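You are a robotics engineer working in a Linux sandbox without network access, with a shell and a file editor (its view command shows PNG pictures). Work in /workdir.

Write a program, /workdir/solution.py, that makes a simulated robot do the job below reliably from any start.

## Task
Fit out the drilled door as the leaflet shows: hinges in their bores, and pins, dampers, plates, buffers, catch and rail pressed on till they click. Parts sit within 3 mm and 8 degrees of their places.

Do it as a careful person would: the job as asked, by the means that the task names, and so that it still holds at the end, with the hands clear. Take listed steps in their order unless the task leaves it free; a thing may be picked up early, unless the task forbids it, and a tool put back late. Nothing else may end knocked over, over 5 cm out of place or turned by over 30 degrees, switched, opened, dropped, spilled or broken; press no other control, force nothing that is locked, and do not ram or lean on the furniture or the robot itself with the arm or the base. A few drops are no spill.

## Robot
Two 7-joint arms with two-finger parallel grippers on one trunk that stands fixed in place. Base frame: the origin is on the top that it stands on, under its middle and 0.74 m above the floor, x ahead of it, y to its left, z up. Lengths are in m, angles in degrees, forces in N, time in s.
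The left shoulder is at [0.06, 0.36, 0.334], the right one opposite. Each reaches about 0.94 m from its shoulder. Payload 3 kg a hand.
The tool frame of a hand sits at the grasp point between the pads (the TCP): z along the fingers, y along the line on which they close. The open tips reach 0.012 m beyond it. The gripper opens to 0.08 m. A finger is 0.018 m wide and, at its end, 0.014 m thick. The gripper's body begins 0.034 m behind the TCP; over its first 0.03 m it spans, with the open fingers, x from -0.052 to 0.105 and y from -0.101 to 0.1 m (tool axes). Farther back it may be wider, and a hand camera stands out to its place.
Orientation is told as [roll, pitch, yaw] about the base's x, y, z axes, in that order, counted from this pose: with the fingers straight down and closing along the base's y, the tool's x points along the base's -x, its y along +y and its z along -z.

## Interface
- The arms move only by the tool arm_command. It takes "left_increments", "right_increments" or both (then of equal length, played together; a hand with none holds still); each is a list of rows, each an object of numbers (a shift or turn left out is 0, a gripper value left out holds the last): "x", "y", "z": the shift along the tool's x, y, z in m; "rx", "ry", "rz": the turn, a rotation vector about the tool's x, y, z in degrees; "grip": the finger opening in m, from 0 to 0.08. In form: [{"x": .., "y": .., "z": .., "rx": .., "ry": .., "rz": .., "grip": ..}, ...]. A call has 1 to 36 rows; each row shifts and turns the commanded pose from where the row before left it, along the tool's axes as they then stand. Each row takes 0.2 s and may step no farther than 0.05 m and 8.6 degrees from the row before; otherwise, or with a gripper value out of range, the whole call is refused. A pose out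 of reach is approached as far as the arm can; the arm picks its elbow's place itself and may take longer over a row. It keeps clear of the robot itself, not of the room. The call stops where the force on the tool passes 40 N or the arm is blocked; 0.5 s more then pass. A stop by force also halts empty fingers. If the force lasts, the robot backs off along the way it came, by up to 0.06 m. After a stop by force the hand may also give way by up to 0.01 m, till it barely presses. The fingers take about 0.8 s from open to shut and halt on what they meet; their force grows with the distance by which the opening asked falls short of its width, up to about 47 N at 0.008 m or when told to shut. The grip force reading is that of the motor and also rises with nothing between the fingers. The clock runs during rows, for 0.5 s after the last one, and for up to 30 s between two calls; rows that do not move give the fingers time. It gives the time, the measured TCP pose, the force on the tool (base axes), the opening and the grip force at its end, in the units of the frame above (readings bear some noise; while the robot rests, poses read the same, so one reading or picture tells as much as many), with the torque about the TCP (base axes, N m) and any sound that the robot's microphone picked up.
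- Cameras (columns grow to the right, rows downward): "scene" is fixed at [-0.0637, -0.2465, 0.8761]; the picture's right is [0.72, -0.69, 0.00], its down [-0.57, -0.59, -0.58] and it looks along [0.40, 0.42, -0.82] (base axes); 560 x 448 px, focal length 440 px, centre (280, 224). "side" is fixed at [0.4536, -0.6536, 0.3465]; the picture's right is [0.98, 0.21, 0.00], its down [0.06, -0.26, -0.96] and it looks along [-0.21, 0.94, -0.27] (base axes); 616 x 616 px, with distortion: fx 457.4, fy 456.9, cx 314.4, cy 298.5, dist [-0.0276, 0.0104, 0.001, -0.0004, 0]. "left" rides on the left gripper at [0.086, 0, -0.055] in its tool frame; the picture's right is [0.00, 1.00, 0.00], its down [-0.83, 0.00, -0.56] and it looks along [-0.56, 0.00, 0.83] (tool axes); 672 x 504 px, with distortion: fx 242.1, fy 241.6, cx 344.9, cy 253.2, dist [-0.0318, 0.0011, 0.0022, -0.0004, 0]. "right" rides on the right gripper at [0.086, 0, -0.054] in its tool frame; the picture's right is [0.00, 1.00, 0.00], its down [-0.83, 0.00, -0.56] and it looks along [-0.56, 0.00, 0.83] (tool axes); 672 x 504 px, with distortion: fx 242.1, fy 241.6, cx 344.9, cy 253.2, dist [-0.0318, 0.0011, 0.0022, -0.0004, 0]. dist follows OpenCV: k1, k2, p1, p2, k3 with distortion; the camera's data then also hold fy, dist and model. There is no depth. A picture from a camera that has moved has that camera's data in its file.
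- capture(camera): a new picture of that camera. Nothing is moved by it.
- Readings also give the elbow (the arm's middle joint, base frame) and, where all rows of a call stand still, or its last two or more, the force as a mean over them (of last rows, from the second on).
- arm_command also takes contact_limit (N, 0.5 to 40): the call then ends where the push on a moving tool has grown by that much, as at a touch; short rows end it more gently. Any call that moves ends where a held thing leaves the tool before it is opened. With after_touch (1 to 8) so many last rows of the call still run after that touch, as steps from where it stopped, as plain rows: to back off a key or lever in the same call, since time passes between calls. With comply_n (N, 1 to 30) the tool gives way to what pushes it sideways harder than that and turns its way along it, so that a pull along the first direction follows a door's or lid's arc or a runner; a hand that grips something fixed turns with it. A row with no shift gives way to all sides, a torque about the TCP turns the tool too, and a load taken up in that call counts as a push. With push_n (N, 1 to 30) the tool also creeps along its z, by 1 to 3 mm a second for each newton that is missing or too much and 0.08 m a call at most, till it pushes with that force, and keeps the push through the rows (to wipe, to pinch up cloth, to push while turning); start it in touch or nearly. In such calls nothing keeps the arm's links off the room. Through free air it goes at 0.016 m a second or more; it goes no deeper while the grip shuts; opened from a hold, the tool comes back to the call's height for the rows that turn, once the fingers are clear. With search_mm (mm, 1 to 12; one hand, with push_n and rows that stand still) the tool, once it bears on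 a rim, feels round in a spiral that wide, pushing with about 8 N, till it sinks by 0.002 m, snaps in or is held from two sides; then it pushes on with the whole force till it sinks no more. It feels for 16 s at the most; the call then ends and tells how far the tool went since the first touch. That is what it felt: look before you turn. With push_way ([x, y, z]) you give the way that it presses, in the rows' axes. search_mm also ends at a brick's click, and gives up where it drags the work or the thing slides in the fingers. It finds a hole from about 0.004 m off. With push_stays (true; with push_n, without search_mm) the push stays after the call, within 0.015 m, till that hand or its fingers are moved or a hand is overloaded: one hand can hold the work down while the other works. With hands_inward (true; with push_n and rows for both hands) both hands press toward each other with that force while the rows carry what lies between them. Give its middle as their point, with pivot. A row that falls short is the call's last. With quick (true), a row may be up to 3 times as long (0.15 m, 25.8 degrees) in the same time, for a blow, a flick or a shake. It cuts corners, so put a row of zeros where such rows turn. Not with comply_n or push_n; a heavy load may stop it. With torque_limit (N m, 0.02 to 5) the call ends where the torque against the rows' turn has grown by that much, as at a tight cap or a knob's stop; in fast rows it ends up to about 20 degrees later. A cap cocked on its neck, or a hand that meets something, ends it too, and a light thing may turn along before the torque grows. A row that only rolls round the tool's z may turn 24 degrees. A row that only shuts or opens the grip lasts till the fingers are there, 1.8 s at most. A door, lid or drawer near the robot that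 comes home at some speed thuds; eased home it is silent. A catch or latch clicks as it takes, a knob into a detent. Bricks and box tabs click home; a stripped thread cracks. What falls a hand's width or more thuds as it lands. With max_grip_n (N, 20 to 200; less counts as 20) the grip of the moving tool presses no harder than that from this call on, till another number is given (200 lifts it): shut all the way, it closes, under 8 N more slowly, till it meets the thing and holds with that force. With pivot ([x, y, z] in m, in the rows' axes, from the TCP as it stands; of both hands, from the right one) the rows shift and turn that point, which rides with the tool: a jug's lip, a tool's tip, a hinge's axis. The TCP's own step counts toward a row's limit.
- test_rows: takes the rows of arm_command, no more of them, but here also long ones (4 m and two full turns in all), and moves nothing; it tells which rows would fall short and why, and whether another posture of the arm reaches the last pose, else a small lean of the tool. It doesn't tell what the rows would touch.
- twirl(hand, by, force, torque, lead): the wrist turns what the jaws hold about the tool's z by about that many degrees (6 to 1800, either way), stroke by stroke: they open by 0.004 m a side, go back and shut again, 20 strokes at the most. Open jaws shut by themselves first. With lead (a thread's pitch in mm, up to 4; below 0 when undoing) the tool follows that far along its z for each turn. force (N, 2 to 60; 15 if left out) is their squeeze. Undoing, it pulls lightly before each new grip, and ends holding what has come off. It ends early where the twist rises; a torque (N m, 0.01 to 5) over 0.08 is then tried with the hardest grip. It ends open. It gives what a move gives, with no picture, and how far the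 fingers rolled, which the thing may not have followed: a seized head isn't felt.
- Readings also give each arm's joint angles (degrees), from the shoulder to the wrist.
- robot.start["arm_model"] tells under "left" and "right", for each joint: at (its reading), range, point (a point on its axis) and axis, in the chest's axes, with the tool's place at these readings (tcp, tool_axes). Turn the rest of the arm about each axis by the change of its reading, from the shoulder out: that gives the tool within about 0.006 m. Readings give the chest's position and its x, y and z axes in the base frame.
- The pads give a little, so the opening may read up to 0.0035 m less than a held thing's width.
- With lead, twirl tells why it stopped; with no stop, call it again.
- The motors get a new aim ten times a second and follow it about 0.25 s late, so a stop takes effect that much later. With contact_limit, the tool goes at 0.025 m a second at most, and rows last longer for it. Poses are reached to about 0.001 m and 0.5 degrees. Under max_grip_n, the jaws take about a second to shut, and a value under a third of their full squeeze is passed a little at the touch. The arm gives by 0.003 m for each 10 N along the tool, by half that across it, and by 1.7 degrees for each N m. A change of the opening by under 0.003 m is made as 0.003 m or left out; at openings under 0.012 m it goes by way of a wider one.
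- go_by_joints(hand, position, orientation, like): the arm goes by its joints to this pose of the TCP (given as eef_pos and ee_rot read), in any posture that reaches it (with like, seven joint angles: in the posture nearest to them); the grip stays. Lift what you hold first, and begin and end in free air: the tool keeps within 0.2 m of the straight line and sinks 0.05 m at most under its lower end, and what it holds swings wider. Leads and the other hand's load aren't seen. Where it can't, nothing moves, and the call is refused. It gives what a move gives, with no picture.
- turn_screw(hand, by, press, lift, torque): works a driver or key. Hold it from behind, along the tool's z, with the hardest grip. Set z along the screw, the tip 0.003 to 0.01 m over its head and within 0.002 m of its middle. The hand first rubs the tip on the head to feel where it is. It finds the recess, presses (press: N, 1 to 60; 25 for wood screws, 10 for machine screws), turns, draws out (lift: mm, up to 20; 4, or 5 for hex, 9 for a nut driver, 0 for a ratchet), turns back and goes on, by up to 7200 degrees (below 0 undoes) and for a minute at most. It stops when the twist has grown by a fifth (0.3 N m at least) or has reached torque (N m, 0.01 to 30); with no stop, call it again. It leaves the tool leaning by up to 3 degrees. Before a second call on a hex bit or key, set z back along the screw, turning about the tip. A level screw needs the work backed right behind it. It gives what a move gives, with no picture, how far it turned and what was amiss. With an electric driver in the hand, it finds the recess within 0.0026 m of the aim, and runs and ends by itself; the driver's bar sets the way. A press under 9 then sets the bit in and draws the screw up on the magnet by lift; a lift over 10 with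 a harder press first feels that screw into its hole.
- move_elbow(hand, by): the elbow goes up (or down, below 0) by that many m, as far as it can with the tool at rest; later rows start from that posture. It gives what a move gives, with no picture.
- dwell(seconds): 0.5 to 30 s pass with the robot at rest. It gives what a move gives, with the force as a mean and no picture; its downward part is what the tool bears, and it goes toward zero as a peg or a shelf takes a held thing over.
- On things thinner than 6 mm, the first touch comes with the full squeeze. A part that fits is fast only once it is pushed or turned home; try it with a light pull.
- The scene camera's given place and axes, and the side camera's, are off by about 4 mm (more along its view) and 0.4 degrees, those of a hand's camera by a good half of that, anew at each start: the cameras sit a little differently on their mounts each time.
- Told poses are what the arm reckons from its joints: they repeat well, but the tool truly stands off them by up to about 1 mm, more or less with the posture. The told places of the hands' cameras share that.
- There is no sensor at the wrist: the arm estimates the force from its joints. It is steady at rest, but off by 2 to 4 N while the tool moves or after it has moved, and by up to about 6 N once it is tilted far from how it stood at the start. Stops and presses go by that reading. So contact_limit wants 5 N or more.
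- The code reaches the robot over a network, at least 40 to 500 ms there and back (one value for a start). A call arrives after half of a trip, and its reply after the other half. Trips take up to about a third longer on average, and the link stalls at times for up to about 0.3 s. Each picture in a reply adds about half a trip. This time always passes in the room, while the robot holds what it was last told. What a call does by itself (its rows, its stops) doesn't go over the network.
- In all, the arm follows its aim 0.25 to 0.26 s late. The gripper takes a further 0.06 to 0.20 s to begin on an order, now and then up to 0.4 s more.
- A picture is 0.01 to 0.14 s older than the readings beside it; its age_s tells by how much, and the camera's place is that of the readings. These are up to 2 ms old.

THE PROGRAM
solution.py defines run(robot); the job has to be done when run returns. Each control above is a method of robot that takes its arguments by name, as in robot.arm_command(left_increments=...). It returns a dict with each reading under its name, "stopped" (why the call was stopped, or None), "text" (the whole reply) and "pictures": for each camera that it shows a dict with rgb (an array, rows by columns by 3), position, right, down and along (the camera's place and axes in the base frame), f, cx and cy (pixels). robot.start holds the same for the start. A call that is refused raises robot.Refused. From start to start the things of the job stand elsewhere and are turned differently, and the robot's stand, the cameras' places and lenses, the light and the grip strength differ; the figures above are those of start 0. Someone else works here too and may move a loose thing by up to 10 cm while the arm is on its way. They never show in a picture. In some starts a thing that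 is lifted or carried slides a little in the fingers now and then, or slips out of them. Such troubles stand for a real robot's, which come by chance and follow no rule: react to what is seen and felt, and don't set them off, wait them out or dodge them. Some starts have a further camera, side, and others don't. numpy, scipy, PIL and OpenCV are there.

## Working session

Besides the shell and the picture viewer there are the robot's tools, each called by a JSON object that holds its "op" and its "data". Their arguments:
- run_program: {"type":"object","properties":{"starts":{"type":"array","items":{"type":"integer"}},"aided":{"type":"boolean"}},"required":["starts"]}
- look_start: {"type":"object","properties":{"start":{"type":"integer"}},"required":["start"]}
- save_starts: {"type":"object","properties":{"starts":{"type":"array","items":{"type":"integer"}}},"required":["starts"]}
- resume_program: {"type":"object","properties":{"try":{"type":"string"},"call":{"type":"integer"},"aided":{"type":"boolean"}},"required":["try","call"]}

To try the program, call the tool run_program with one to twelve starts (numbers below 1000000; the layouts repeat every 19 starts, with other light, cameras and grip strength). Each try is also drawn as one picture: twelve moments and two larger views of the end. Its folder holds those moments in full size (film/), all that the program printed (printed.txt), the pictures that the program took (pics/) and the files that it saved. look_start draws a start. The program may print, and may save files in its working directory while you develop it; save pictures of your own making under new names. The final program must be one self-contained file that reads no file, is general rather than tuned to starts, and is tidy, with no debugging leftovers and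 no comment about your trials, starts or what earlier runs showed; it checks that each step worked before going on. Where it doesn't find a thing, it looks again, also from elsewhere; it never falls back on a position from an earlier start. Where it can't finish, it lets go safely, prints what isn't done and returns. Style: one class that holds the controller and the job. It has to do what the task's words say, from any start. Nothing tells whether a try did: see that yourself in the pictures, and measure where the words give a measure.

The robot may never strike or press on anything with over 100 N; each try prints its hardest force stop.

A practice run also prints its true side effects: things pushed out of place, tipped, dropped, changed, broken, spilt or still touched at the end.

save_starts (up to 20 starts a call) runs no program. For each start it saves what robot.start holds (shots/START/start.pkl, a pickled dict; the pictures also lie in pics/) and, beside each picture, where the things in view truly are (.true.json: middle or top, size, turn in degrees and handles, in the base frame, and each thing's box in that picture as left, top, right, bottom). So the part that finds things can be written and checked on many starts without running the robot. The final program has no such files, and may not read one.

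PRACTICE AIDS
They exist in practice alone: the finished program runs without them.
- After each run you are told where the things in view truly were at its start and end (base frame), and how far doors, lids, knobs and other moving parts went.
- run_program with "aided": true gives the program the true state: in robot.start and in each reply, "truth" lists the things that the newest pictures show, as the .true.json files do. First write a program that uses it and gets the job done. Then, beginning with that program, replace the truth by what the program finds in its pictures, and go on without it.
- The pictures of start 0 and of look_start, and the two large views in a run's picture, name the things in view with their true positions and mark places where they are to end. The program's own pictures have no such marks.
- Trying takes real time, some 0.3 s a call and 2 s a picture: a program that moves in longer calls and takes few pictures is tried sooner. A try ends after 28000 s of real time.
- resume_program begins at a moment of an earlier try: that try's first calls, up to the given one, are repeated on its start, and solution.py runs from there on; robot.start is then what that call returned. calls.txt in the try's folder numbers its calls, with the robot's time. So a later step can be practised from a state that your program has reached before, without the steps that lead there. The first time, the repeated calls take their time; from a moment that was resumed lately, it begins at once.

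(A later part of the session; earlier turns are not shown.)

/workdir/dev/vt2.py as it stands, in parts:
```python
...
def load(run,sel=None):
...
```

```bash
cd /workdir; sed -n 800,1089p dev/src/d_ctl.py
```

```text
        if len(views) == 1 and abs(along) < 15:
            frame, spread = part.pose @ at(0, along, 45), (0.3, 2, 1, 2, 1, 0.5)
        elif len(views) == 1:
            return False
        else:
            frame, spread = arm.pose @ at(z=5), (3, 2, 3, 5, 5, 5)
        rated, pose = scan(RAIL, part.pose, frame, spread, views, self.scenery(part), self.random, toll=5)
        self.log("load rail", len(views), rated, (inv(frame) @ pose @ inv(part.pose) @ frame)[:3, 3], turn_vector(inv(frame) @ pose @ inv(part.pose) @ frame))
        if rated > RAIL.evidence:
            part.pose = pose
        return rated > RAIL.evidence

    def sight_load(self, arm):
        """Finds the load by the camera of the hand that holds it."""
        return self.place_load(arm, [self.single_out(arm.load, self.capture(arm))], (0.5, 0.2, 0.5, 0.5, 1.5, 0.5))

    def sight_load_across(self, arm):
        """Finds the load by the camera of the other hand."""
        viewer = self.other(arm)
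        self.spread(viewer)
        if not self.place_load(arm, self.close_views(viewer, arm.load, 2), (2, 2, 2, 1.5, 2.5, 1.5)):
            raise Setback("the %s is not seen between the fingers" % arm.load.shape.name)

    def hold_out(self, arm):
        """Holds the load out toward the other hand, where nothing hides it."""
        spins = turn(Z, self.random.uniform(-180, 180, 6))
        poses = at(330, 50 * arm.side, 170) @ turn(X, -45 * arm.side) @ spins @ DOWN
        joints, cost = best_postures(arm, poses, arm.joints)
        self.go_to(arm, poses[cost.argmin()], joints[cost.argmin()])

    def hand_over(self, giver, seat):
        """Passes the load to the other hand."""
        part, taker = giver.load, self.other(giver)
        self.sight_load(giver)
        onward = self.fitting_costs(taker, part, seat)
        plan = self.meeting(giver, part, self.held(giver)[0], onward)
        if not np.isfinite(plan.cost):
            raise Setback("the hands cannot meet")
        self.make_room(giver)
        self.go_to(giver, plan.pose @ inv(part.pose) @ giver.pose, plan.give_joints)
        self.sight_load_across(giver)
        hand = place(part.pose @ plan.grasp["pose"], hand_solids(plan.grasp["opening"]))
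        if clearance(hand, place(giver.pose, hand_solids(giver.opening))) < 0:
            raise Setback("the %s has slid in the fingers" % part.shape.name)
        self.take(taker, part, plan.grasp, plan.get_joints)
        part.next = FITTING
        self.withdraw(giver)

    def put_down(self, arm):
        """Lays the load on a free place of the door, where both hands can get at it."""
        part, form = arm.load, arm.load.shape
        self.make_room(arm)
        spots = put(self.door.pose, [[x, y, 0] for x in (25, -55) for y in (0, 30, -30, 110, -110)])
        others = self.scenery(part, self.door, self.board)
        free = clearance(place(shift(spots), [cylinder(form.radius, 1, 30)]), others, 40.0)
        variety = self.random.uniform(0, 5 * (part.moves + self.snags), len(spots))
        spot = spots[(free - np.arange(len(spots)) + variety).argmax()]
        rests = [poses for poses in resting_poses(form, spot, self.supports()) if poses[0, 2, 3] > spot[2] - 1]
        way = self.ways(arm, at(z=1.5) @ combine(np.concatenate(rests), form.symmetry), self.held(arm), part, 40, -1.5)
        if not np.isfinite(way.cost[0]):
            raise Setback("no place to lay the %s" % form.name)
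        goal = way.poses[0] @ inv(part.pose) @ arm.pose
        self.go_to(arm, at(z=14) @ goal, way.joints[0])
        if not self.glide(arm, at(z=-6) @ goal, step=1, contact_limit=5):
            self.lift(arm, 0.6)
        part.moves, part.tries = part.moves + 1, 0
        self.withdraw(arm)

    # ------------------------------------------------------------ fitting

    def push(self, arm, force):
        """Pushes straight down, easing off what presses sideways, till a click is heard or the tool sinks no more."""
        clicks, idle, ease = self.clicks, arm.force, 0 * Z
        for attempt in range(6):
            before = arm.pose[2, 3]
            rows = [dict(zip("xyz", (ease @ arm.pose[:3, :3] / 2000).tolist()))] * 2 + [{}] * 6
            self.command(arm, rows, push_n=force, push_way=(-arm.pose[2, :3]).tolist())
            ease = SIDEWAYS_GIVE * (arm.force - idle) * [1, 1, 0]
            if self.clicks > clicks or before - arm.pose[2, 3] < 1 and (norm(ease) < 0.7 or attempt > 1):
                return

    def sight_door(self, arm):
        """Corrects the door's pose for this posture of the arm; gives the view."""
        view = self.capture(arm)
        if not self.refit(self.door, [view], (3, 3, 1, 0.02, 0.02, 1)):
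            self.door_in_doubt = True
            raise Setback("the door has been moved")
        return view

    def hold_over(self, arm, seat):
        """Brings the load precisely over its seat; gives the tool's pose at which it will be home."""
        part, form = arm.load, seat.shape
        self.make_room(arm)
        way = self.ways(arm, self.target(seat) @ form.symmetry, self.held(arm), part, form.travel + HOVER, -1)
        if not np.isfinite(way.cost[0]):
            part.next = PASSING
            raise Setback("the %s cannot be fitted as it is held" % form.name)
        turned = inv(self.target(seat)) @ way.poses[0]

        def above(height):
            return at(z=form.travel + height) @ self.target(seat) @ turned @ inv(part.pose) @ arm.pose

        self.go_above(arm, above(HOVER), way.joints[0])
        if (not self.sight_load(arm) or seat.misses % 3) and self.snags % 4 != 3:
            if self.snags:
                self.hold_out(arm)
            self.sight_load_across(arm)
            self.make_room(arm)
        if not np.isfinite(self.ways(arm, self.target(seat) @ turned[None], self.held(arm), part, HOVER, -2).cost[0]):
            raise Setback("the %s has slid in the fingers" % form.name)
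        self.compare(part)
        self.go_near(arm, above(HOVER), way.joints[0])
        view = self.sight_door(arm)
        if form is not RAIL and not self.refit(part, [view], (0.3, 0.1, 0.3, 0.3, 1, 0.3), (2, 1.5, 1, 0.8),
                                               arm.pose @ at(z=5)):
            self.sight_load(arm)
        self.compare(part)
        self.steer(arm, above(5))
        return above(-form.travel)

    def insert(self, arm, seat):
        """Sets the load on its seat, feels for the way in, pushes it home and lets go."""
        part, form = arm.load, seat.shape
        home, clicks = self.hold_over(arm, seat), self.clicks

        def higher(height):
            return (part.pose - self.target(seat))[2, 3] > height and self.clicks == clicks

        rim = form.travel - 3.5
        self.glide(arm, shift((self.target(seat) - part.pose)[:3, 3] - 2 * Z) @ arm.pose, step=2, contact_limit=8)
        self.log("height", (part.pose - self.target(seat))[2, 3], "of", form.travel)
        for aside in HOPS if form in (HINGE, RAIL) else ():
            if higher(rim - 1):
                self.lift(arm, 4)
                self.steer(arm, shift(aside + (form.travel + 5) * Z) @ home)
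                self.glide(arm, shift(aside - 2 * Z) @ home, step=1.5, contact_limit=7)
                self.log("height hop", aside, (part.pose - self.target(seat))[2, 3])
        if form.shaft and higher(4 if form is RAIL else rim):
            self.push(arm, 14)
        if form not in (HINGE, RAIL) and higher(rim):
            self.command(arm, [{}] * 3, push_n=12, search_mm=4, push_way=(-arm.pose[2, :3]).tolist())
            self.log("searched", (part.pose - self.target(seat))[2, 3], (part.pose - self.target(seat))[:2, 3])
        if higher(1.5 if form is HINGE else -3) and not higher(4 if form is RAIL else rim):
            self.push(arm, 12 if form is HINGE else 26)
        self.log("pushed", (part.pose - self.target(seat))[2, 3], (part.pose - self.target(seat))[:2, 3], self.clicks - clicks)
        error = (part.pose - self.target(seat))[:3, 3]
        if self.clicks == clicks and (error[2] < -3 or higher(3 if form in (HINGE, RAIL) else form.travel - 5)):
            self.lift(arm, form.travel + HOVER - error[2])
            self.door_in_doubt = True
            seat.misses += 1
            raise Setback("the %s does not go in" % form.name)
        self.withdraw(arm)
        part.seat, seat.part, part.pose = seat, part, self.target(seat)
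        seat.done = form is HINGE or self.clicks > clicks
        self.sight_door(arm)
        self.compare(part)
        self.log("SEATED", form.name, seat.done)

    def press(self, seat):
        """Presses a part that sits on its seat with the fingertips till it clicks."""
        part, form = seat.part, seat.shape
        ways = [self.ways(arm, part.pose @ form.symmetry, form.presses, part, 30, pull=0.015) for arm in self.arms]
        arm, way = min(zip(self.arms, ways), key=lambda pair: pair[1].cost.min())
        i, clicks = way.cost.argmin(), self.clicks
        if not np.isfinite(way.cost[i]):
            raise Setback("no way to press the %s" % form.name)
        relative = inv(part.pose) @ way.poses[i] @ form.presses["pose"][i]
        self.make_room(arm)
        self.grip(arm, form.presses["opening"][i])
        self.go_near(arm, at(z=max(form.travel, 20) + 5) @ part.pose @ relative, way.joints[i])
        self.sight_door(arm)
        home = part.pose @ relative
        self.steer(arm, at(z=max(form.travel, 12) + 2) @ home)
        missing = self.glide(arm, at(z=-6) @ home, step=2, contact_limit=7) and self.clicks == clicks
        for force in 18, 30:
            if not missing and self.clicks == clicks:
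                self.push(arm, force)
        if not missing and self.clicks == clicks:
            self.glide(arm, at(z=-8) @ arm.pose, step=1)
        height = (arm.pose - home)[2, 3]
        self.lift(arm, max(form.travel, 30))
        self.log("PRESSED", form.name, height, self.clicks - clicks, missing)
        seat.done = self.clicks > clicks
        if missing:
            self.lose(part)
        elif not seat.done:
            self.review(seat, height)
        if not seat.done:
            raise Setback("the %s does not click" % form.name)

    def review(self, seat, height):
        """Looks at a part that does not click at this height; unless it sits as it should, it counts as loose again."""
        part, home = seat.part, self.target(seat)
        part.pose = at(z=max(height, 0)) @ home
        _, form, pose = self.examine(part) or (0, part.shape, part.pose)
        square = form is seat.shape and pose[2, 2] > 0.9 and norm(put(pose - home, form.middle)[:2]) < 4
        if form is PLATE and height < 3:
            pose = pose @ form.flip
        elif square and (height < 3 or form is not RAIL and self.snags < 2):
            part.pose, seat.done = home, height < 3 and self.snags > 1
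            return
        part.shape, part.pose = form, pose
        self.unseat(part)

    # ------------------------------------------------------------ the job

    def holder(self):
        return next((arm for arm in self.arms if arm.load), None)

    def advance(self, seat):
        """Does the next thing that brings a part home to the seat."""
        arm = self.holder()
        if self.door_in_doubt:
            self.find_door(arm or self.handiest(centre(self.door)))
        elif self.mislaid and not arm:
            self.look_round()
        else:
            if seat.part:
                self.press(seat)
            elif not arm:
                self.fetch(seat)
            elif arm.load.shape is not seat.shape:
                self.put_down(arm)
            elif arm.load.next == FITTING:
                self.insert(arm, seat)
            elif arm.load.next == PASSING:
                self.hand_over(arm, seat)
            else:
                self.put_down(arm)
            self.snags = 0

    def fill_seats(self):
        """Works on the seats in their order, and changes the approach when setbacks recur."""
        while seat := next((seat for seat in self.seats if not seat.done), None):
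            seat.steps += 1
            if seat.steps > 80 or self.snags > 28:
                raise Setback("the %s cannot be brought home" % seat.shape.name)
            try:
                self.advance(seat)
            except (Setback, self.robot.Refused) as reason:
                self.snags += 1
                self.log("SETBACK", reason)
                print("Trying again:", reason)
                if self.holder() and self.snags % 4 == 0:
                    part = self.holder().load
                    part.next = {FITTING: MOVING, MOVING: PASSING, PASSING: FITTING}[part.next]
            self.checkpoint()

    def persist(self, action, *arguments):
        for tries_left in 2, 1, 0:
            try:
                return action(*arguments)
            except Setback:
                if not tries_left:
                    raise

    def let_go(self, arm):
        """Lays down what the hand still holds, or at least lowers it till it bears."""
        try:
            self.persist(self.put_down, arm)
        except Setback:
            if arm.load:
                self.glide(arm, at(z=-min(arm.pose[2, 3], 170)) @ arm.pose, step=5, contact_limit=6)
                self.withdraw(arm)

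    def run(self):
        try:
            self.persist(self.find_workplace)
            for arm in self.arms:
                self.persist(self.calibrate, arm)
            self.persist(self.survey_table)
            self.checkpoint()
            self.fill_seats()
        except (Setback, self.robot.Refused) as reason:
            print("Stopped:", reason)
        self.finish()

    def finish(self):
        for action, arm in product((self.let_go, self.park), self.arms):
            try:
                if arm.load or action == self.park:
                    self.persist(action, arm)
            except (Setback, self.robot.Refused) as reason:
                print("While clearing the hands:", reason)
        missing = [seat.shape.name for seat in self.seats if not seat.done]
        print("Not fitted: " + ", ".join(missing) if missing else "The door is fitted out.")


def run(robot):
    DoorFitter(robot).run()
```

```bash
cd /workdir/dev; cat lg.sh; W=210 ./lg.sh 031_start82 398 409
```

```text
#!/bin/bash
# lg.sh run [from call] [to call]: compact log
awk -v a=${2:-0} -v b=${3:-99999} '/^#[0-9]/{n=substr($1,2)+0} n>=a&&n<=b' /workdir/runs/$1*/log.txt | sed -e "s,stops so far[^|]*,," -e 's/ q \[[^]]*\]//' -e 's/np.float64//g' -e 's/  */ /g' -e 's/\[ /[/g' -e 's/head pan, tilt: \[[^]]*\]//' -e 's/stopped in row/row/' -e 's/ w[0-9]* / /' -e "s/'contact_limit'/cl/" | cut -c1-${W:-190}
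#399 t817 L [0 0 0] x1 [14.0] -> [197.1 -136.3 108.3] [-3.1 4. 107.2] F [1.5 0.3 -0.9] gap 13.8 
#400 t820 L J err [-0.2 0.1 0.2] dq 4 -> [364.2 -101.6 161.7] [0.1 0.1 -119.2] F [-0.8 0.7 0.2] gap 13.8 
#401 t824 L J err [-0.2 -0.2 -0.4] dq 3 -> [198.4 -184.8 103.6] [0.2 0. 1.7] F [3.1 1.6 0.1] gap 13.8 
#402 t826 L [-0.2 0.1 44.9] x3 -> [198.7 -184.9 59.3] [-0.3 0. 1.6] F [0.3 2.3 2. ] gap 13.8 
 view 92 fill_seats/fetch/take/approach
 refit pin [-0.2 0.2 0.1] [0. -0. 0.1] 63.35 112.96
#404 t828 L [0.3 0.6 21.5] x2 -> [198.7 -184.2 37.9] [0.3 0.1 2.1] F [0.9 0.5 1.2] gap 13.8 
#405 t829 L [0.3 -0.2 14.1] x8 {cl: 6} -> [198.6 -184.6 37.3] [0.2 0.1 2.1] F [0.8 2.7 0.6] gap 13.8 | row 3 (left hand): TOUCH
 reached [-0.2 -0.2 -13.5] [-0.2 0.1 -0.3]
#406 t830 L [0 0 0] x1 [14.0] -> [198.6 -184.5 37.3] [0.3 0. 2.1] F [0.8 2.4 0.3] gap 13.8 
#407 t832 L [0. 0. -35.] x3 -> [198.4 -183.5 72.4] [0.3 0. 2.1] F [1.5 2. -1. ] gap 13.8 
 SETBACK the fingers do not close on the pin
 CHECKPOINT 407
#408 t833 L [0. 0.2 -31.7] x2 -> [198.7 -184.3 104. ] [0.1 0. 2.1] F [0.8 1.5 -1.2] gap 13.8 
#409 t835 L J err [-0. 0.3 -0.1] dq 2 -> [485.2 48.5 215.8] [-1.7 2.5 16.2] F [-0.7 1.3 -0.9] gap 13.8 
```

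```bash
cd /workdir/runs/031_start82; ls | head -30; ls pics | sed -n '85,100p'; sed -n '403,408p' calls.txt | cut -c1-300; cd /workdir/dev; W=210 ./lg.sh 031_start82 452 458; W=210 ./lg.sh 031_start82 484 490
```

```text
calls.txt
ck0074.pkl
ck0092.pkl
ck0103.pkl
ck0121.pkl
ck0141.pkl
ck0155.pkl
ck0173.pkl
ck0196.pkl
ck0204.pkl
ck0225.pkl
ck0241.pkl
ck0258.pkl
ck0280.pkl
ck0307.pkl
ck0322.pkl
ck0343.pkl
ck0355.pkl
ck0372.pkl
ck0382.pkl
ck0391.pkl
ck0407.pkl
ck0439.pkl
ck0458.pkl
ck0471.pkl
ck0490.pkl
ck0518.pkl
ck0537.pkl
ck0548.pkl
ck0565.pkl
106_left.json
106_left.png
1077_right.json
1077_right.png
1079_right.json
1079_right.png
1081_right.json
1081_right.png
1083_right.json
1083_right.png
1085_right.json
1085_right.png
1088_right.json
1088_right.png
1094_left.json
1094_left.png
403 826.2 s capture
404 827.8 s arm_command
405 829.2 s arm_command
406 830.3 s arm_command
407 831.7 s arm_command
408 833.0 s arm_command
#452 t924 L J err [-0.4 -0.1 -0.4] dq 2 -> [196.9 -184.6 103.6] [-0.2 -0.1 2. ] F [3.3 2.4 -0.2] gap 13.8 
#453 t926 L [-0.3 0.2 44.2] x3 -> [198. -183.7 59.5] [0.3 0.1 2. ] F [-1. 1.4 1.7] gap 13.8 
 view 100 fill_seats/fetch/take/approach
 refit pin [-0.6 0.2 -0.2] [0. -0. 0.2] 66.47 111.0
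#455 t928 L [1.3 -0.7 21.3] x2 -> [196.7 -184.7 38.4] [-0.2 0. 1.9] F [-0.7 0.7 1.2] gap 13.8 
#456 t929 L [0. 0.4 14.2] x8 {cl: 6} -> [196.5 -184.5 37.3] [-0.2 0. 1.9] F [-0.4 1.6 2.4] gap 13.8 | row 3 (left hand): TOUCH
 reached [0.2 -0.2 -13.1] [0.2 0. 0.2]
#457 t930 L [0 0 0] x1 [14.0] -> [196.5 -184.5 37.3] [-0.2 0. 1.9] F [-0.3 1.4 2.1] gap 13.8 
#458 t932 L [0. -0. -35.] x3 -> [196.7 -184.4 72.1] [-0.2 0. 1.9] F [0.6 0.7 -1. ] gap 13.8 
 SETBACK the fingers do not close on the pin
 CHECKPOINT 458
#484 t1004 L [0.9 0.3 44.7] x3 -> [195.8 -183.9 59. ] [0. 0.3 2.1] F [0. 1.5 0.9] gap 14.4 
 view 108 fill_seats/fetch/take/approach
 refit pin [0.1 0. 0.2] [-0. 0. 0.4] 70.08 111.08
#486 t1006 L [-1.4 -0.8 20.7] x2 -> [197.1 -185.3 38.6] [0. 0.3 2.1] F [-0.7 1.7 0.8] gap 14.4 
#487 t1007 L [-0.1 0.7 0.3] x1 -> [197.5 -184.6 38.5] [0. -0.2 2.6] F [1.1 1.4 -0.4] gap 14.4 
#488 t1008 L [0.4 0. 14.2] x8 {cl: 6} -> [197.3 -185. 37.1] [0. -0.2 2.6] F [0.3 3.3 -0.2] gap 14.4 | row 3 (left hand): TOUCH
 reached [-0.1 -0.4 -12.8] [0. -0.2 -0.1]
#489 t1010 L [0 0 0] x1 [14.0] -> [197.3 -185. 37.1] [0. -0.2 2.6] F [0.4 3.1 -0.4] gap 14.4 
#490 t1011 L [-0. -0. -35.] x3 -> [197.5 -184.6 72.8] [0. -0.3 2.6] F [0.3 2.5 -2.3] gap 14.4 
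 SETBACK the fingers do not close on the pin
 CHECKPOINT 490
```

```bash
cd /workdir/dev; cat job.py; cat dv.py; cat ev.sh
```

```text
from dv import *
import traceback
def main(robot,ck=None,order=None,pre=None):
    try:
        if not ck:
            c=Dev(Spy(robot))
            if order: c.seats=[c.seats[i] for i in order]
            if pre: pre(c)
            return c.run()
        c=Dev.resume(Spy(robot),'/workdir/runs/'+ck); c.note(robot.start)
        if pre: pre(c)
        try:
            if order: c.seats=[c.seats[i] for i in order]+[s for i,s in enumerate(c.seats) if i not in order and s.done]
            c.fill_seats()
        except Setback as e: print('Stopped',e)
        c.finish()
    except Exception: traceback.print_exc(file=sys.stdout)
"""dev subclass: logging and recording"""
from devkit import *
from d_ctl import *
import inspect as insp
NAMES={'cup hinge':HINGE,'hinge damper':DAMPER,'cross plate':PLATE,'locking pin':PIN,'door buffer':BUFFER,'catch button':CATCH,'glove rail':RAIL}
SH={f.name:f for f in SMALL_PARTS+(RAIL,BOARD,DOOR,LEAFLET)}
class Dev(DoorFitter):
    k=0; save=True
    def log(s,*a,dump=None):
        s.robot.log('   ',*[round(float(x),2) if isinstance(x,np.floating) else x for x in a])
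        if dump and s.save: pickle.dump(dump,open('d%03d.pkl'%s.k,'wb'))
    def capture(s,arm):
        r=s.robot.capture(camera=arm.name); s.k+=1
        own=s.body(arm); own=own[norm(own[:,:3,3]-put(arm.pose,CAMERA[:3,3]),axis=1)>50]
        scr=np.concatenate([own,s.body(s.other(arm))])
        tag='/'.join(f.function for f in insp.stack(0)[5:0:-1] if f.function not in('run','<listcomp>','observe','<module>','_run_code','_run_module_as_main','fill','advance'))
        pic=dict(r['pictures'][arm.name])
        if s.save:
            pickle.dump(dict(pic=pic,screens=scr,arm=arm.name,tag=tag,T=arm.pose,q=arm.joints,opening=arm.opening,truth=r.get('truth'),corr=arm.correction,
             things=[(t.shape.name,t.pose) for t in s.things()],load=arm.load and (arm.load.shape.name,arm.load.pose)),open('v%03d.pkl'%s.k,'wb'))
        s.robot.log('    view',s.k,tag)
        return make_view(pic,arm.correction,scr)
    def compare(s,part):
        T=[t for t in s.robot.truth or () if NAMES.get(t['name']) is part.shape]
        if T:
            t=min(T,key=lambda t:norm(np.array(t['centre'])*1000-centre(part)))
            s.log('TRUTH',part.shape.name,np.array(t['centre'])*1000,'yaw',t['yaw'],'tilt',t['tilt'],'mine-true',centre(part)-np.array(t['centre'])*1000,'my tilt %.0f yaw %.0f'%(180-tilt(part.pose),np.degrees(np.arctan2(part.pose[1,0],part.pose[0,0]))-90))

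    def checkpoint(s):
        if not s.save: return
        d={k:v for k,v in vars(s).items() if k!='robot'}
        with open('ck%04d.pkl'%s.robot.n,'wb') as f: P(f).dump(d)
        s.robot.log('    CHECKPOINT',s.robot.n)
    @classmethod
    def resume(cls,robot,path):
        s=cls.__new__(cls); s.__dict__.update(U(open(path,'rb')).load()); [vars(t).setdefault('misses',0) for t in s.seats]; s.robot=robot; robot.n=int(path[-8:-4]); return s
class P(pickle.Pickler):
    def persistent_id(s,o): return o.name if isinstance(o,Record) and hasattr(o,'edges') else None
class U(pickle.Unpickler):
    def persistent_load(s,n): return SH[n]
#!/bin/bash
# ev.sh RUN: event overview
awk '/^#[0-9]/{n=$1;t=$2} /SETBACK|SEATED|PRESSED|pushed|searched|height|REFUSED|hinge off|plans/{print n,t,$0}' /workdir/runs/$1/log.txt | sed -e 's/  */ /g' -e 's/np.float64//g' -e 's/it found no way there.*like.://' -e "s/plans \([a-z]*\) .*/plan \1/" | awk '{if($3=="height"||$3=="pushed"||$3=="searched"||$3=="plan"){$1="";$2=""; printf "%s;",$0} else print $0}' | sed 's/  */ /g' | cut -c1-${W:-200}
```

```bash
cd /workdir/runs/031_start82; ls pics | grep -E '^(40[0-9]|39[0-9])_' ; python3 - <<'E'
import pickle,numpy as np
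d=pickle.load(open('v092.pkl','rb'))
for t in d['truth'] or []:
    print(t['name'],np.round(np.array(t['centre'])*1000,1),t.get('yaw'),t.get('tilt'),np.round(np.array(t.get('size',[0]))*1000))
print(d['T'].round(2)); print(d['q'])
for n,p in d['things']: print(n,p[:3,3].round(1))
from PIL import Image
Image.fromarray(d['pic']['rgb']).resize((1008,756)).save('/tmp/a.png')
E
```

```text
394_left.json
394_left.png
396_left.json
396_left.png
402_left.json
402_left.png
406_left.json
406_left.png
409_left.json
409_left.png
cup hinge [381.  -8.  50.] -89.0 6 [66. 34. 70.]
cup hinge [378. 201.  50.] -90.0 0 [66. 34. 70.]
hinge damper [513. 381.  11.] 145.0 0 [22. 31. 22.]
cross plate [237. 340.  21.] -90.0 0 [52. 21. 24.]
hinge damper [270. 403.  20.] 114.0 0 [22. 31. 22.]
cross plate [226. 488.  17.] -75.0 19 [52. 21. 24.]
locking pin [372. 226.  28.] -123.0 0 [12. 12. 22.]
locking pin [ 207. -183.   15.] 92.0 90 [12. 12. 22.]
locking pin [372. 178.  28.] 1.0 2 [12. 12. 22.]
locking pin [ 238. -185.   15.] 141.0 90 [12. 12. 22.]
door buffer [ 525. -140.    7.] 159.0 90 [14. 14. 20.]
door buffer [430.  34.  16.] 101.0 90 [14. 14. 20.]
catch button [ 188. -253.   20.] 134.0 0 [18. 18. 22.]
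glove rail [ 310. -220.   40.] 0.0 0 [164.  12.  51.]
green kit board [310.  95.  13.] -90.0 0 [760. 310.  25.]
drilled door [291.  97.  18.] -90.0 0 [360. 220.  18.]
[[-1.000e+00 -3.000e-02  0.000e+00  1.987e+02]
 [-3.000e-02  1.000e+00 -1.000e-02 -1.849e+02]
 [-0.000e+00 -1.000e-02 -1.000e+00  5.930e+01]
 [ 0.000e+00  0.000e+00  0.000e+00  1.000e+00]]
[ 84.6  29.3  -8.2 123.9   9.   27.1  71.1]
board [310.6  93.9   9. ]
door [291.5  95.4  27. ]
leaflet [487.4 125.   -0. ]
hinge [379.1 200.3  15. ]
hinge [378.9  -9.7  15. ]
plate [235.5 338.8   8.7]
damper [264.2 398.9   9.9]
plate [225.5 482.2   6.5]
damper [5.092e+02 3.741e+02 3.000e-01]
rail [ 309.6 -220.9   15.2]
buffer [ 534.2 -144.     7.3]
plate [ 20.7 -34.7   8.8]
buffer [420.   27.7  17.5]
pin [373.1 176.3  16.5]
pin [373.1 224.3  16.5]
pin [ 196.8 -184.7   15.2]
catch [ 188.1 -254.     9.2]
pin [ 244.5 -177.9   15.5]
```

View /tmp/a.png

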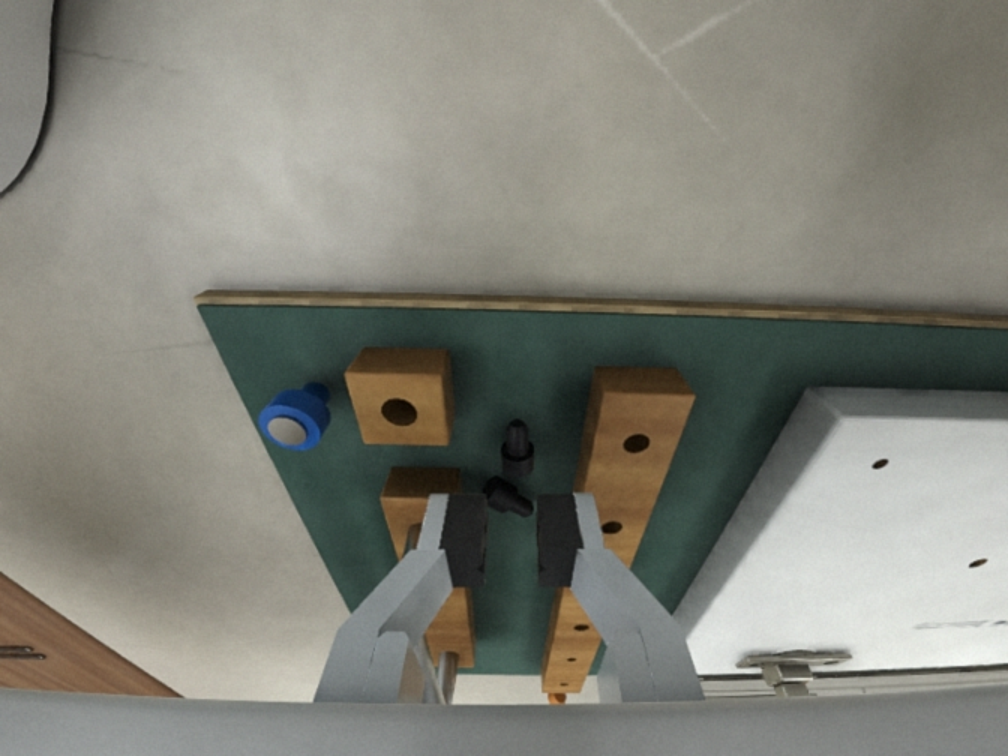

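```bash
cd /workdir/dev; cat src/a_geo.py | sed -n 100,227p
```

```text
            chunk = slice(start, start + 20000)
            np.minimum.at(gaps, i[chunk], separation(a[i[chunk]], b[j[chunk]]))
    return gaps.reshape(bodies.shape[:-2]).min(-1)


def separation(a, b):
    apart = (a[:, :3, 3] - b[:, :3, 3])[:, None]
    u, v = a[:, :3, :3].transpose(0, 2, 1), b[:, :3, :3].transpose(0, 2, 1)
    radial = [apart - w[:, 2:] * (apart * w[:, 2:]).sum(2, keepdims=True) for w in (u, v)]
    axes = unit(np.concatenate([u, v, np.cross(u[:, :, None], v[:, None]).reshape(-1, 9, 3), *radial], 1))
    gap = abs((axes * apart).sum(2))
    for s in (a, b):
        x, y, z = np.moveaxis(abs(axes @ s[:, :3, :3]) * s[:, 3:, :3], 2, 0)
        gap -= z + np.where(s[:, 3, 3:] > 0, np.hypot(x, y), x + y)
    return gap.max(1)


def blocked(points, eye, solids):
    """Which points have one of the solids between them and the eye."""
    solids = np.reshape(solids, (-1, 4, 4))
    half = solids[:, 3:, :3] - 0.1
    start = (points - solids[:, None, :3, 3]) @ solids[:, :3, :3]
    ray = (eye - points) @ solids[:, :3, :3] + 1e-9
    first, last = (-half * np.sign(ray) - start) / ray, (half * np.sign(ray) - start) / ray
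    r = solids[:, 3, 3] > 0
    a, b = (ray[r, :, :2] ** 2).sum(2), (start[r, :, :2] * ray[r, :, :2]).sum(2)
    root = np.sqrt(np.maximum(b * b - a * ((start[r, :, :2] ** 2).sum(2) - half[r, :, 0] ** 2), 0))
    first[r, :, :2], last[r, :, :2] = ((-b - root) / a)[..., None], ((-b + root) / a)[..., None]
    return (np.minimum(last.min(2), 1) > np.maximum(first.max(2), 0) + 1e-5).any(0)


# ---------------------------------------------------------------- the robot

UPPER_ARM, FOREARM, HAND = np.array([[82.5, 0, 316], [-82.5, 0, 384], [-88, 0, 207]])
ACROSS = turn(X, 90)
PALM = np.array([
    box(-21, 21, -104, 104, -60, -32), box(-34, 34, -106, 106, -140, -56), box(-55, -20, -23, 23, -83, -36),
    box(-18, 18, -17, 17, -19, 13, shift([88, 0, -65]) @ turn(Y, -34)), box(30, 85, -10, 10, -100, -68),
    cylinder(52, -295, -100)])
CAMERA = shift([86, 0, -55]) @ turn(Y, -34) @ turn(Z, 90)
SPREAD = 7
FINGERS = np.array([box(-width, width, 0, side * thickness, z0, z1) for side in (1, -1)
                    for width, thickness, z0, z1 in ((9, 14.5, -2, 12), (10, 21, -14, -2), (11, 27, -34, -14))])


def fingers(opening):
    solids = np.tile(FINGERS, np.shape(opening) + (1, 1, 1))
    solids[..., 1, 3] += np.multiply.outer(opening, np.sign(FINGERS[:, 1, 3])) / 2
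    return solids


def hand_solids(opening):
    return np.concatenate([fingers(opening), PALM])


def arm_frames(arm, joints):
    """The frames of the shoulder, the upper arm, the forearm, the wrist and the tool."""
    q = np.moveaxis(joints * arm.signs, -1, 0)
    shoulder = shift(arm.shoulder) @ turn(Z, q[0])
    upper = shoulder @ turn(Y, q[1]) @ turn(Z, q[2])
    fore = upper @ shift(UPPER_ARM) @ turn(Y, q[3])
    wrist = fore @ shift(FOREARM) @ turn(Z, q[4]) @ turn(Y, q[5])
    return shoulder, upper, fore, wrist, wrist @ shift(HAND) @ turn(Z, q[6])


def arm_solids(arm, joints):
    """The solids of the upper arm, those of the forearm, and the tool's pose."""
    shoulder, upper, fore, wrist, tool = arm_frames(arm, joints)
    upper = [place(shoulder, [cylinder(60, -125, 125, ACROSS)]),
             place(upper, [cylinder(65, 0, 290), cylinder(65, -115, 115, shift(UPPER_ARM) @ ACROSS)])]
    lower = [place(fore, [cylinder(65, 60, 384, shift([-82.5, 0, 0]))]),
             place(wrist, [cylinder(58, -130, 130, ACROSS)])]
    return np.concatenate(upper, -3), np.concatenate(lower, -3), tool


def slackness(joints):
    """How far the wrist is from the posture in which it loses a freedom; the arm refuses to pass through there."""
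    return np.hypot((abs(joints[..., 4]) - 90) / 2.5, joints[..., 5] + 9)


def strain_of(arm, joints):
    """How awkward postures are: near a limit, stretched, folded, twisted, or refused before."""
    room = np.diff(arm.limits)[:, 0] / 2 - abs(joints - arm.limits.mean(1))
    _, q2, q3, q4, q5, _, _ = np.moveaxis(joints, -1, 0)
    sin2, cos2, cos3 = np.sin(np.radians(q2)), np.cos(np.radians(q2)), np.cos(np.radians(q3))
    elbow_drop = 1 - (cos2 * UPPER_ARM[2] - sin2 * cos3 * UPPER_ARM[0]) / norm(UPPER_ARM)
    strain = (3 * np.exp(-np.maximum(room, 0) / [12, 8, 12, 6, 12, 10, 12]).sum(-1) + 1.5 * elbow_drop
              + 3 * np.exp((30 - q4) / 8) + (1.5 + 4 * np.sin(np.radians(q5)) ** 2) * np.exp((q4 - 166) / 3)
              + (q5 / 105) ** 2 + (q3 / 95) ** 4 + 3 * np.exp(-(slackness(joints) / 14) ** 2))
    for refused in arm.refused:
        strain += 4 * np.exp(-(norm((joints - refused)[..., :6], axis=-1) / 25) ** 2)
    return np.where(room.min(-1) > 3, strain, np.inf)


def postures(arm, poses):
    """For each tool pose, the joint angles of many postures that reach it and the strain of each."""
    q7 = np.arange(arm.limits[6, 0] + 4, arm.limits[6, 1], 6.0) * arm.signs[6]
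    wrist = poses[:, None] @ turn(Z, -q7)
    reach = ((poses[:, None, None, :3, 3] - arm.shoulder) @ wrist[..., :3, :3])[..., 0, :] - HAND
    a, b = norm(UPPER_ARM), norm(FOREARM)
    lean_a, lean_b = np.arctan2(UPPER_ARM[0], UPPER_ARM[2]), np.arctan2(FOREARM[0], FOREARM[2])
    with np.errstate(invalid="ignore"):
        q4 = lean_a - lean_b + np.arccos(((reach ** 2).sum(-1) - a * a - b * b) / (2 * a * b))
        x, z = a * np.sin(lean_a - q4) + FOREARM[0], a * np.cos(lean_a - q4) + FOREARM[2]
        q5 = np.arcsin(-reach[..., 1] / x)
    i, j = np.nonzero(np.isfinite(q5))
    q5 = np.stack([q5[i, j], np.pi - q5[i, j]], 1)
    q6 = np.arctan2(x[i, j, None] * np.cos(q5), z[i, j, None]) - np.arctan2(reach[i, j, :1], reach[i, j, 2:])
    q4, q5, q6 = np.degrees(np.broadcast_arrays(q4[i, j, None], q5, q6))
    upper = wrist[i, j, None] @ turn(Y, -q6) @ turn(Z, -q5) @ turn(Y, -q4)
    q1, q2, q3 = np.degrees([np.arctan2(upper[..., 1, 2], upper[..., 0, 2]),
                             np.arccos(np.clip(upper[..., 2, 2], -1, 1)),
                             np.arctan2(upper[..., 2, 1], -upper[..., 2, 0])])
    found = np.stack([q1, q2, q3, q4, q5, q6, 0 * q1 + q7[j, None]], -1)
    found = np.concatenate([found, found * [1, -1, 1, 1, 1, 1, 1] + [180, 0, 180, 0, 0, 0, 0]], 1) * arm.signs
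    middle = arm.limits.mean(1)
    joints, strain = np.zeros((len(poses), len(q7), 4, 7)), np.full((len(poses), len(q7), 4), np.inf)
    joints[i, j] = (found - middle + 180) % 360 - 180 + middle
    strain[i, j] = strain_of(arm, joints[i, j])
    return joints.reshape(-1, 4 * len(q7), 7), strain.reshape(-1, 4 * len(q7))


def best_postures(arm, poses, near, pull=0.003):
    """The easiest posture for each pose, drawn towards the joint angles near, and its cost."""
    joints, cost = postures(arm, poses)
    cost = cost + pull * norm(joints - np.reshape(near, (-1, 1, 7)), axis=2)
    best = np.arange(len(poses)), cost.argmin(1)
    return joints[best], cost[best]
```

```bash
cd /workdir/dev; cat src/b_things.py
```

```text
from a_geo import *


# ---------------------------------------------------------------- the things

def at(x=0.0, y=0.0, z=0.0):
    return shift([x, y, z])


def line(a, b, step):
    """Edge samples: rows of point, direction and length."""
    a, b = np.array([a, b], float)
    count = max(1, round(norm(b - a) / step))
    points = a + np.outer((np.arange(count) + 0.5) / count, b - a)
    return np.c_[points, np.tile(np.r_[unit(b - a), norm(b - a) / count], (count, 1))]


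def ring(radius, pose, step=1.5):
    count = max(12, round(2 * np.pi * radius / step))
    spokes = pose @ turn(Z, np.arange(count) * 360 / count) @ shift(radius * X)
    return np.c_[spokes[:, :3, 3], spokes[:, :3, 1], np.full(count, 2 * np.pi * radius / count)]


def rectangle(x, y, pose, step=1.5):
    corners = put(pose, [[x, y, 0], [-x, y, 0], [-x, -y, 0], [x, -y, 0]])
    return np.vstack([line(corners[i - 1], corners[i], step) for i in range(4)])


def shape(name, solids, marks=(), step=1.5, unseen=(), spots=(), rests=(), shaft=0, pinches=(), presses=None,
          turns=1, travel=0):
    """A rigid thing's model.

    Marks are edges beside those of the solids; unseen solids have no edges. Spots are (point, the way
    it faces, tint). Rests are the directions that can point down when it lies loose. It looks the same
    in so many turns about its z, and goes home by travel from where it first meets its seat.
    """
    edges = list(marks)
    for solid in solids:
        pose, (x, y, z, is_round) = np.r_[solid[:3], [[0, 0, 0, 1]]], solid[3]
        for end in (pose @ at(z=z), pose @ at(z=-z)):
            edges.append(ring(x, end, step) if is_round else rectangle(x, y, end, step))
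        if not is_round:
            edges += [line(*put(pose, [[a, b, -z], [a, b, z]]), step) for a in (x, -x) for b in (y, -y)]
    edges = np.vstack(edges)
    middle = (edges[:, :3].min(0) + edges[:, :3].max(0)) / 2
    every_solid = np.array([*solids, *unseen])
    radius = norm(edges[:, :3] - middle, axis=1).max()
    return Record(name=name, solids=every_solid, turned=[s for s in solids if s[3, 3]], edges=edges, step=step,
                  middle=middle, radius=radius, evidence=0.9 * min(radius, 45), spots=spots, rests=rests,
                  shaft=shaft, travel=travel or shaft, symmetry=turn(Z, np.arange(turns) * 360 / turns),
                  flip=shift(middle) @ turn(X, 180) @ shift(-middle), presses=presses,
                  grasps=np.concatenate([grasps(every_solid, *pinch) for pinch in pinches]) if pinches else None)


GRASP = np.dtype([("pose", float, (4, 4)), ("width", float), ("opening", float), ("use", int), ("cost", float)])
MOVING, PASSING, FITTING, DRAGGING = range(4)
ON_X, ON_Z = turn(Z, 90), turn(X, 90)


def listed(poses, width, opening, cost, use=MOVING):
    found = np.zeros(len(poses), GRASP)
    found["pose"], found["width"], found["opening"], found["use"], found["cost"] = poses, width, opening, use, cost
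    return found


def grasps(solids, pinch, width, use, cost=0.0):
    """The ways to close the fingers on a point along the y of the pinch, and what they are good for."""
    on_pad = np.array([[x, 0, z] for x in (0, 5.5, -5.5) for z in (8.5, 3.5)])
    poses = combine(pinch, turn(Z, [0, 180]), turn(Y, np.arange(0, 360, 15)), shift(-on_pad))
    found = listed(poses, width, width + SPREAD, cost + np.tile(0.08 * abs(on_pad).sum(1), 48), use)
    way_in = place(at(z=-12), hand_solids(width + SPREAD))
    return found[clearance(place(poses, np.concatenate([hand_solids(width + 4), way_in])), solids, 2.0) > 1.4]


def pushes(spot, opening, leans=()):
    """The ways to set the fingertips on a spot that faces up: squarely, or leaning with their edge on it."""
    poses, costs = [DOWN], [0]
    for lean, beyond, side in product(leans, (0, 2.5, 5), (1, -1)):
        poses.append(at(side * beyond) @ DOWN @ turn(Y, side * lean) @ at(side * 9))
        costs.append(0.3 + beyond * lean / 50 + 0.3 * (beyond == 0))
    return listed(combine(spot, turn(Z, [0, 180]), poses, at(z=-12)), opening, opening, costs * 2)


def rough_grasps(form, pose, traits):
    """Grasps of a part at this pose, each by its yaw, pitch, roll, the part's place on the pads and the play."""
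    yaw, pitch, roll, across, depth, play = traits.T
    tools = turn(Z, yaw) @ DOWN @ turn(Y, pitch) @ turn(X, roll)
    tools = inv(pose) @ shift(put(pose, form.middle + 3 * Z * (form.shaft > 0))) @ tools
    solids = place(inv(tools), form.solids)
    x, y, z = np.moveaxis(abs(solids[..., 1, :3]) * solids[..., 3, :3], 2, 0)
    half = z + np.where(solids[..., 3, 3] > 0, np.hypot(x, y), x + y)
    low, high = (solids[..., 1, 3] - half).min(1), (solids[..., 1, 3] + half).max(1)
    cost = (0.03 * across ** 2 + 0.015 * depth ** 2 + 0.1 * (high - low - np.min(high - low)) + (roll / 12) ** 2
            + 0.15 * (SPREAD - play) ** 2 + 100 * (high - low > 70))
    return listed(tools @ shift(np.c_[-across, (low + high) / 2, -depth]), high - low, high - low + play, cost)


def breed(judge, low, high, random):
    """Rows of traits that the judge finds little fault with. The first trait is a yaw, which is kept varied."""
    low, high = np.r_[-180, low], np.r_[180, high]
    traits = random.uniform(low, high, (4000, len(low)))
    for scatter in 0.15, 0.1, 0.07, 0.05, 0.03, 0.02:
        order = np.argsort(judge(traits))
        best = np.concatenate([order[(traits[order, 0] + 180) // 20 == sector][:5] for sector in range(18)])
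        traits = traits[best] + random.normal(0, scatter, (14, len(best), len(low))) * np.minimum(high - low, 85)
        traits = np.clip(traits.reshape(-1, len(low)), low, high)
    return traits[np.argsort(judge(traits))]


def tight_grasps(form, pose, obstacles, random):
    """Grasps from all sides that fit into a tight place; they are only good for moving the part."""
    def faults(traits):
        found = rough_grasps(form, pose, traits)
        tools, hands = pose @ found["pose"], hands_of(found)
        gap = np.min([clearance(place(tools @ at(z=z), hands), obstacles, 3.0) for z in (0, -20)], 0)
        gap = np.minimum(gap, clearance(place(found["pose"], PALM[:3]), form.solids, 5.0) - 2)
        return 0.25 * found["cost"] + (traits[:, 1] / 70) ** 2 - gap - np.minimum(gap, 1)

    return rough_grasps(form, pose, breed(faults, [-40, -20, -6.5, 3, 3], [45, 20, 6.5, 10, SPREAD], random))


def strokes(spot, pull, obstacles, random):
    """Trails of tool poses along which the shut fingertips stay on a spot that lags behind a level pull."""
    def trails(traits):
        yaw, pitch, roll, touch = *traits[:, :3].T, traits[:, 3:]
        tools = shift(spot) @ turn(Z, yaw) @ DOWN @ turn(Y, pitch) @ turn(X, roll) @ shift(-np.c_[touch, 12 + 0 * yaw])
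        way = pull @ tools[:, :3, :2] + 1e-9
        share = np.minimum(1.7 * (([9, 14] + np.sign(way) * touch) / abs(way)).min(1), 1)
        return shift(np.linspace(0, np.outer(share, pull), 3)) @ tools

    def faults(traits):
        tools = trails(traits)
        gap = clearance(place(tools, hand_solids(0)), obstacles, 3.0).min(0)
        return (traits[:, 1] / 50) ** 2 - gap - np.minimum(gap, 1.5) - norm(tools[2] - tools[0], axis=(1, 2)) / 12

    return trails(breed(faults, [-25, -12, -7, -11], [25, 12, 7, 11], random))


def hands_of(grasps, margin=0):
    """The solids of the open hand for each grasp, with a margin round the palm."""
    return np.concatenate([fingers(grasps["opening"]), np.tile(grown(PALM, margin), (len(grasps), 1, 1, 1))], 1)


DARK, ORANGE, BLUE = range(3)


def peg(name, radii, heights, tint, *rests):
    """A shaft with a head on it, by the radii and the upper ends of the shaft, the head and its crown."""
    (thin, wide, crown), (shaft, rim, length) = radii, heights
    return shape(name, [cylinder(thin, 1.2, shaft), cylinder(wide, shaft, rim)],
                 [ring(thin - 1.4, at(), 1), ring(crown, at(z=length), 1)], step=1.0,
                 unseen=[cylinder(thin - 1.4, 0, 1.2), cylinder(crown, rim, length)], rests=(-Z, Z, X, *rests),
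                 shaft=shaft, turns=24, spots=[([0, 0, z], 0 * Z, tint) for z in (4, shaft, shaft + 3)],
                 pinches=[(at(z=rim - 2.4), 2 * wide, FITTING), (at(z=shaft - 5), 2 * thin, PASSING),
                          (at(z=shaft - 6.3), 2 * thin, PASSING, 0.4)],
                 presses=pushes(at(z=length), 0, (1, 6, 12, 20, 27)))


TABLE = box(-300, 900, -1000, 1000, -100, 0)
TABLE_TOP = np.array([390, 610])
TRUNK = [cylinder(48, 0, 95), box(-95, 62, -40, 40, 90, 122), cylinder(28, 0, 900, at(z=100) @ turn(Y, -14.5))]
BOARD = shape("board", [box(-135, 135, -254, -226, 0, 16), box(-85, 85, -329, -301, 0, 16),
                        box(-140, -112, -329, -301, 0, 16)],
              [ring(3.8 if x < 50 else 2.7, at(x, -240, 16)) for x in range(-115, 116, 46)]
              + [ring(4.8, at(-126, -315, 16)), rectangle(153, 378, at(), 4), rectangle(155, 380, at(z=-9), 4)],
              step=4, unseen=[box(-155, 155, -380, 380, -9, 0)])
DOOR_THICKNESS = 18
DOOR = shape("door", [box(-110, 110, -180, 180, -DOOR_THICKNESS, 0)],
             [ring(radius, at(x, y * side)) for x, y, radius in (
                 (87.5, 105, 17.3), (81.5, 129, 3.8), (81.5, 81, 3.8), (-25, 64, 3.7), (-90, 155, 2.5))
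              for side in (1, -1)] + [ring(4.8, at(-88))], step=4)
SHEET = turn(Y, -60)
LEAFLET = shape("leaflet", [box(8, 305, -210, 210, -1, 0, SHEET)],
                [rectangle(43.5, y, SHEET @ at(x, side * y), 4) for x, y, side in (
                    (58.5, 100.5, 1), (58.5, 100.5, -1), (232.5, 100.5, 1), (232.5, 100.5, -1), (145.5, 50.2, 1),
                    (145.5, 50.2, -1))] + [rectangle(34, 56, SHEET @ at(53, -101), 2)],
                step=8, unseen=[box(0, 305, -210, 210, -150, -1, SHEET)])

HINGE = shape(
    "hinge", [cylinder(17, 0, 12), box(-15, 3, -33, 33, 12, 13.5), box(-3.8, 16.3, -10.2, 10.2, 13.5, 21.3),
              box(3.3, 14.7, -7.7, 7.7, 21.3, 69.3)],
    [ring(4, at(-6, y, 13.5)) for y in (24, -24)] + [ring(2.6, at(3.3, 0, z) @ turn(Y, 90)) for z in (33, 57)],
    rests=(-Z, [1, 0, 0.035], [-1, 0, 0.3], [0.7, 0.7, 0.1], [0.7, -0.7, 0.1], [-0.5, 0.75, 0.4], [-0.5, -0.75, 0.4]),
    pinches=[(at(9, 0, 60), 16, FITTING), (at(9, 0, 60) @ ON_X, 12, FITTING, 0.5), (at(9, 0, 34), 16, PASSING),
             (at(9, 0, 34) @ ON_X, 12, PASSING), (at(0, 0, 6), 34, PASSING, 1)], travel=12)
DAMPER = shape(
    "damper", [box(-8.75, 8.75, -10.75, 10.75, 0, 22), box(-21.65, -8.75, -8.6, 8.6, 0.5, 21.2)],
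    [rectangle(6, 8, at(z=z)) for z in (0, 22)] + [ring(4.65, at(-15.6, 0, 22.1))],
    spots=[([-15.6, 0, 22], Z, BLUE)] * 4 + [([0, 0, 22], Z, DARK), ([0, 0, 0], -Z, DARK)],
    rests=(-Z, Z, X, -X, Y, -Y), travel=48, presses=pushes(at(z=22), 18.5),
    pinches=[(at(0, 0, 16), 21.5, FITTING), (at(-6.5, 0, 17) @ ON_X, 30.5, FITTING, 1),
             (at(0, 0, 4.5), 21.5, PASSING), (at(-15, 0, 10.5), 17, PASSING),
             (at(-6.5, 0, 4.5) @ ON_X, 30.5, PASSING), (at(-5, 0, 11) @ ON_Z, 22, PASSING)])
PLATE = shape(
    "plate", [box(-8.85, 8.85, -10.85, 10.85, 0, 24), box(8.85, 11.5, -25.8, 25.8, 3.7, 20.3)],
    [rectangle(6, 8, at(z=z)) for z in (0, 24)] + [ring(3.75, at(8.7, y, 12) @ turn(Y, 90)) for y in (18.5, -18.5)],
    spots=[([0, 0, 24], Z, DARK), ([0, 0, 0], -Z, DARK)] * 2,
    rests=(-Z, Z, X, -X, [-0.66, 0.75, 0], [-0.66, -0.75, 0]), travel=26, presses=pushes(at(z=24), 18.5),
    pinches=[(at(-2.5, 0, 18.5), 21.5, FITTING), (at(1.5, 0, 17) @ ON_X, 20.5, FITTING),
             (at(-2.5, 0, 4.5), 21.5, PASSING), (at(-2.5, 0, 12) @ ON_Z, 24, PASSING),
             (at(10.25, 20, 12) @ ON_X, 3, PASSING, 1), (at(10.25, -20, 12) @ ON_X, 3, PASSING, 1)])
HELD_PLATE = Record(**{**vars(PLATE), "spots": ()})
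PIN = peg("pin", (3.5, 5.9, 5.2), (12.3, 21.1, 21.7), DARK)
BUFFER = peg("buffer", (2.1, 6.9, 5.5), (9.1, 18.5, 19.6), ORANGE, [0.85, 0, 0.53])
CATCH = peg("catch", (4.2, 8.85, 5.55), (12, 19.9, 21.4), BLUE)
BAR = at(z=45) @ ACROSS
RAIL = shape(
    "rail", [cylinder(6, -81.2, 81.2, BAR)] + [
        cylinder(radius, z0, z1, at(y=y)) for y in (64, -64) for radius, z0, z1 in ((3.5, 2.4, 11), (5.5, 11, 40))],
    [ring(5.2, BAR @ at(z=z), 2.5) for z in (82, -82)] + [ring(2, at(0, y, 0.3)) for y in (64, -64)],
    unseen=[cylinder(5.2, -82, 82, BAR)] + [cylinder(2, 0.3, 2.4, at(y=y)) for y in (64, -64)],
    step=2.5, rests=(X,), shaft=11, turns=2, presses=pushes(at(z=51) @ ON_X, 0),
    pinches=[(at(z=45) @ turn(Y, 17) @ ON_X, 12, FITTING), (at(0, 64, 26) @ ON_X, 11, PASSING),
             (at(0, 64, 26), 11, PASSING), (at(0, 35, 45) @ turn(Y, 6) @ ON_Z, 12, PASSING)])
# The rail is fitted with the hand leaning aside and its camera above the bar, so that it sees a post.
RAIL.grasps["use"][(RAIL.grasps["pose"] @ CAMERA)[:, 2, 3] < 65] = PASSING
SMALL_PARTS = (HINGE, DAMPER, PLATE, PIN, BUFFER, CATCH)

CUPS = [at(87.5, y, -12) for y in (105, -105)]
SEATS = ([(HINGE, cup) for cup in CUPS] + [(PIN, cup @ at(-6, y, 1.5)) for cup in CUPS for y in (24, -24)]
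         + [(DAMPER, cup @ at(9, 0, 22)) for cup in CUPS] + [(PLATE, cup @ at(9, 0, 44)) for cup in CUPS]
         + [(BUFFER, at(-90, y, -9)) for y in (155, -155)] + [(CATCH, at(-88, 0, -12)), (RAIL, at(-25, 0, -11))])
```

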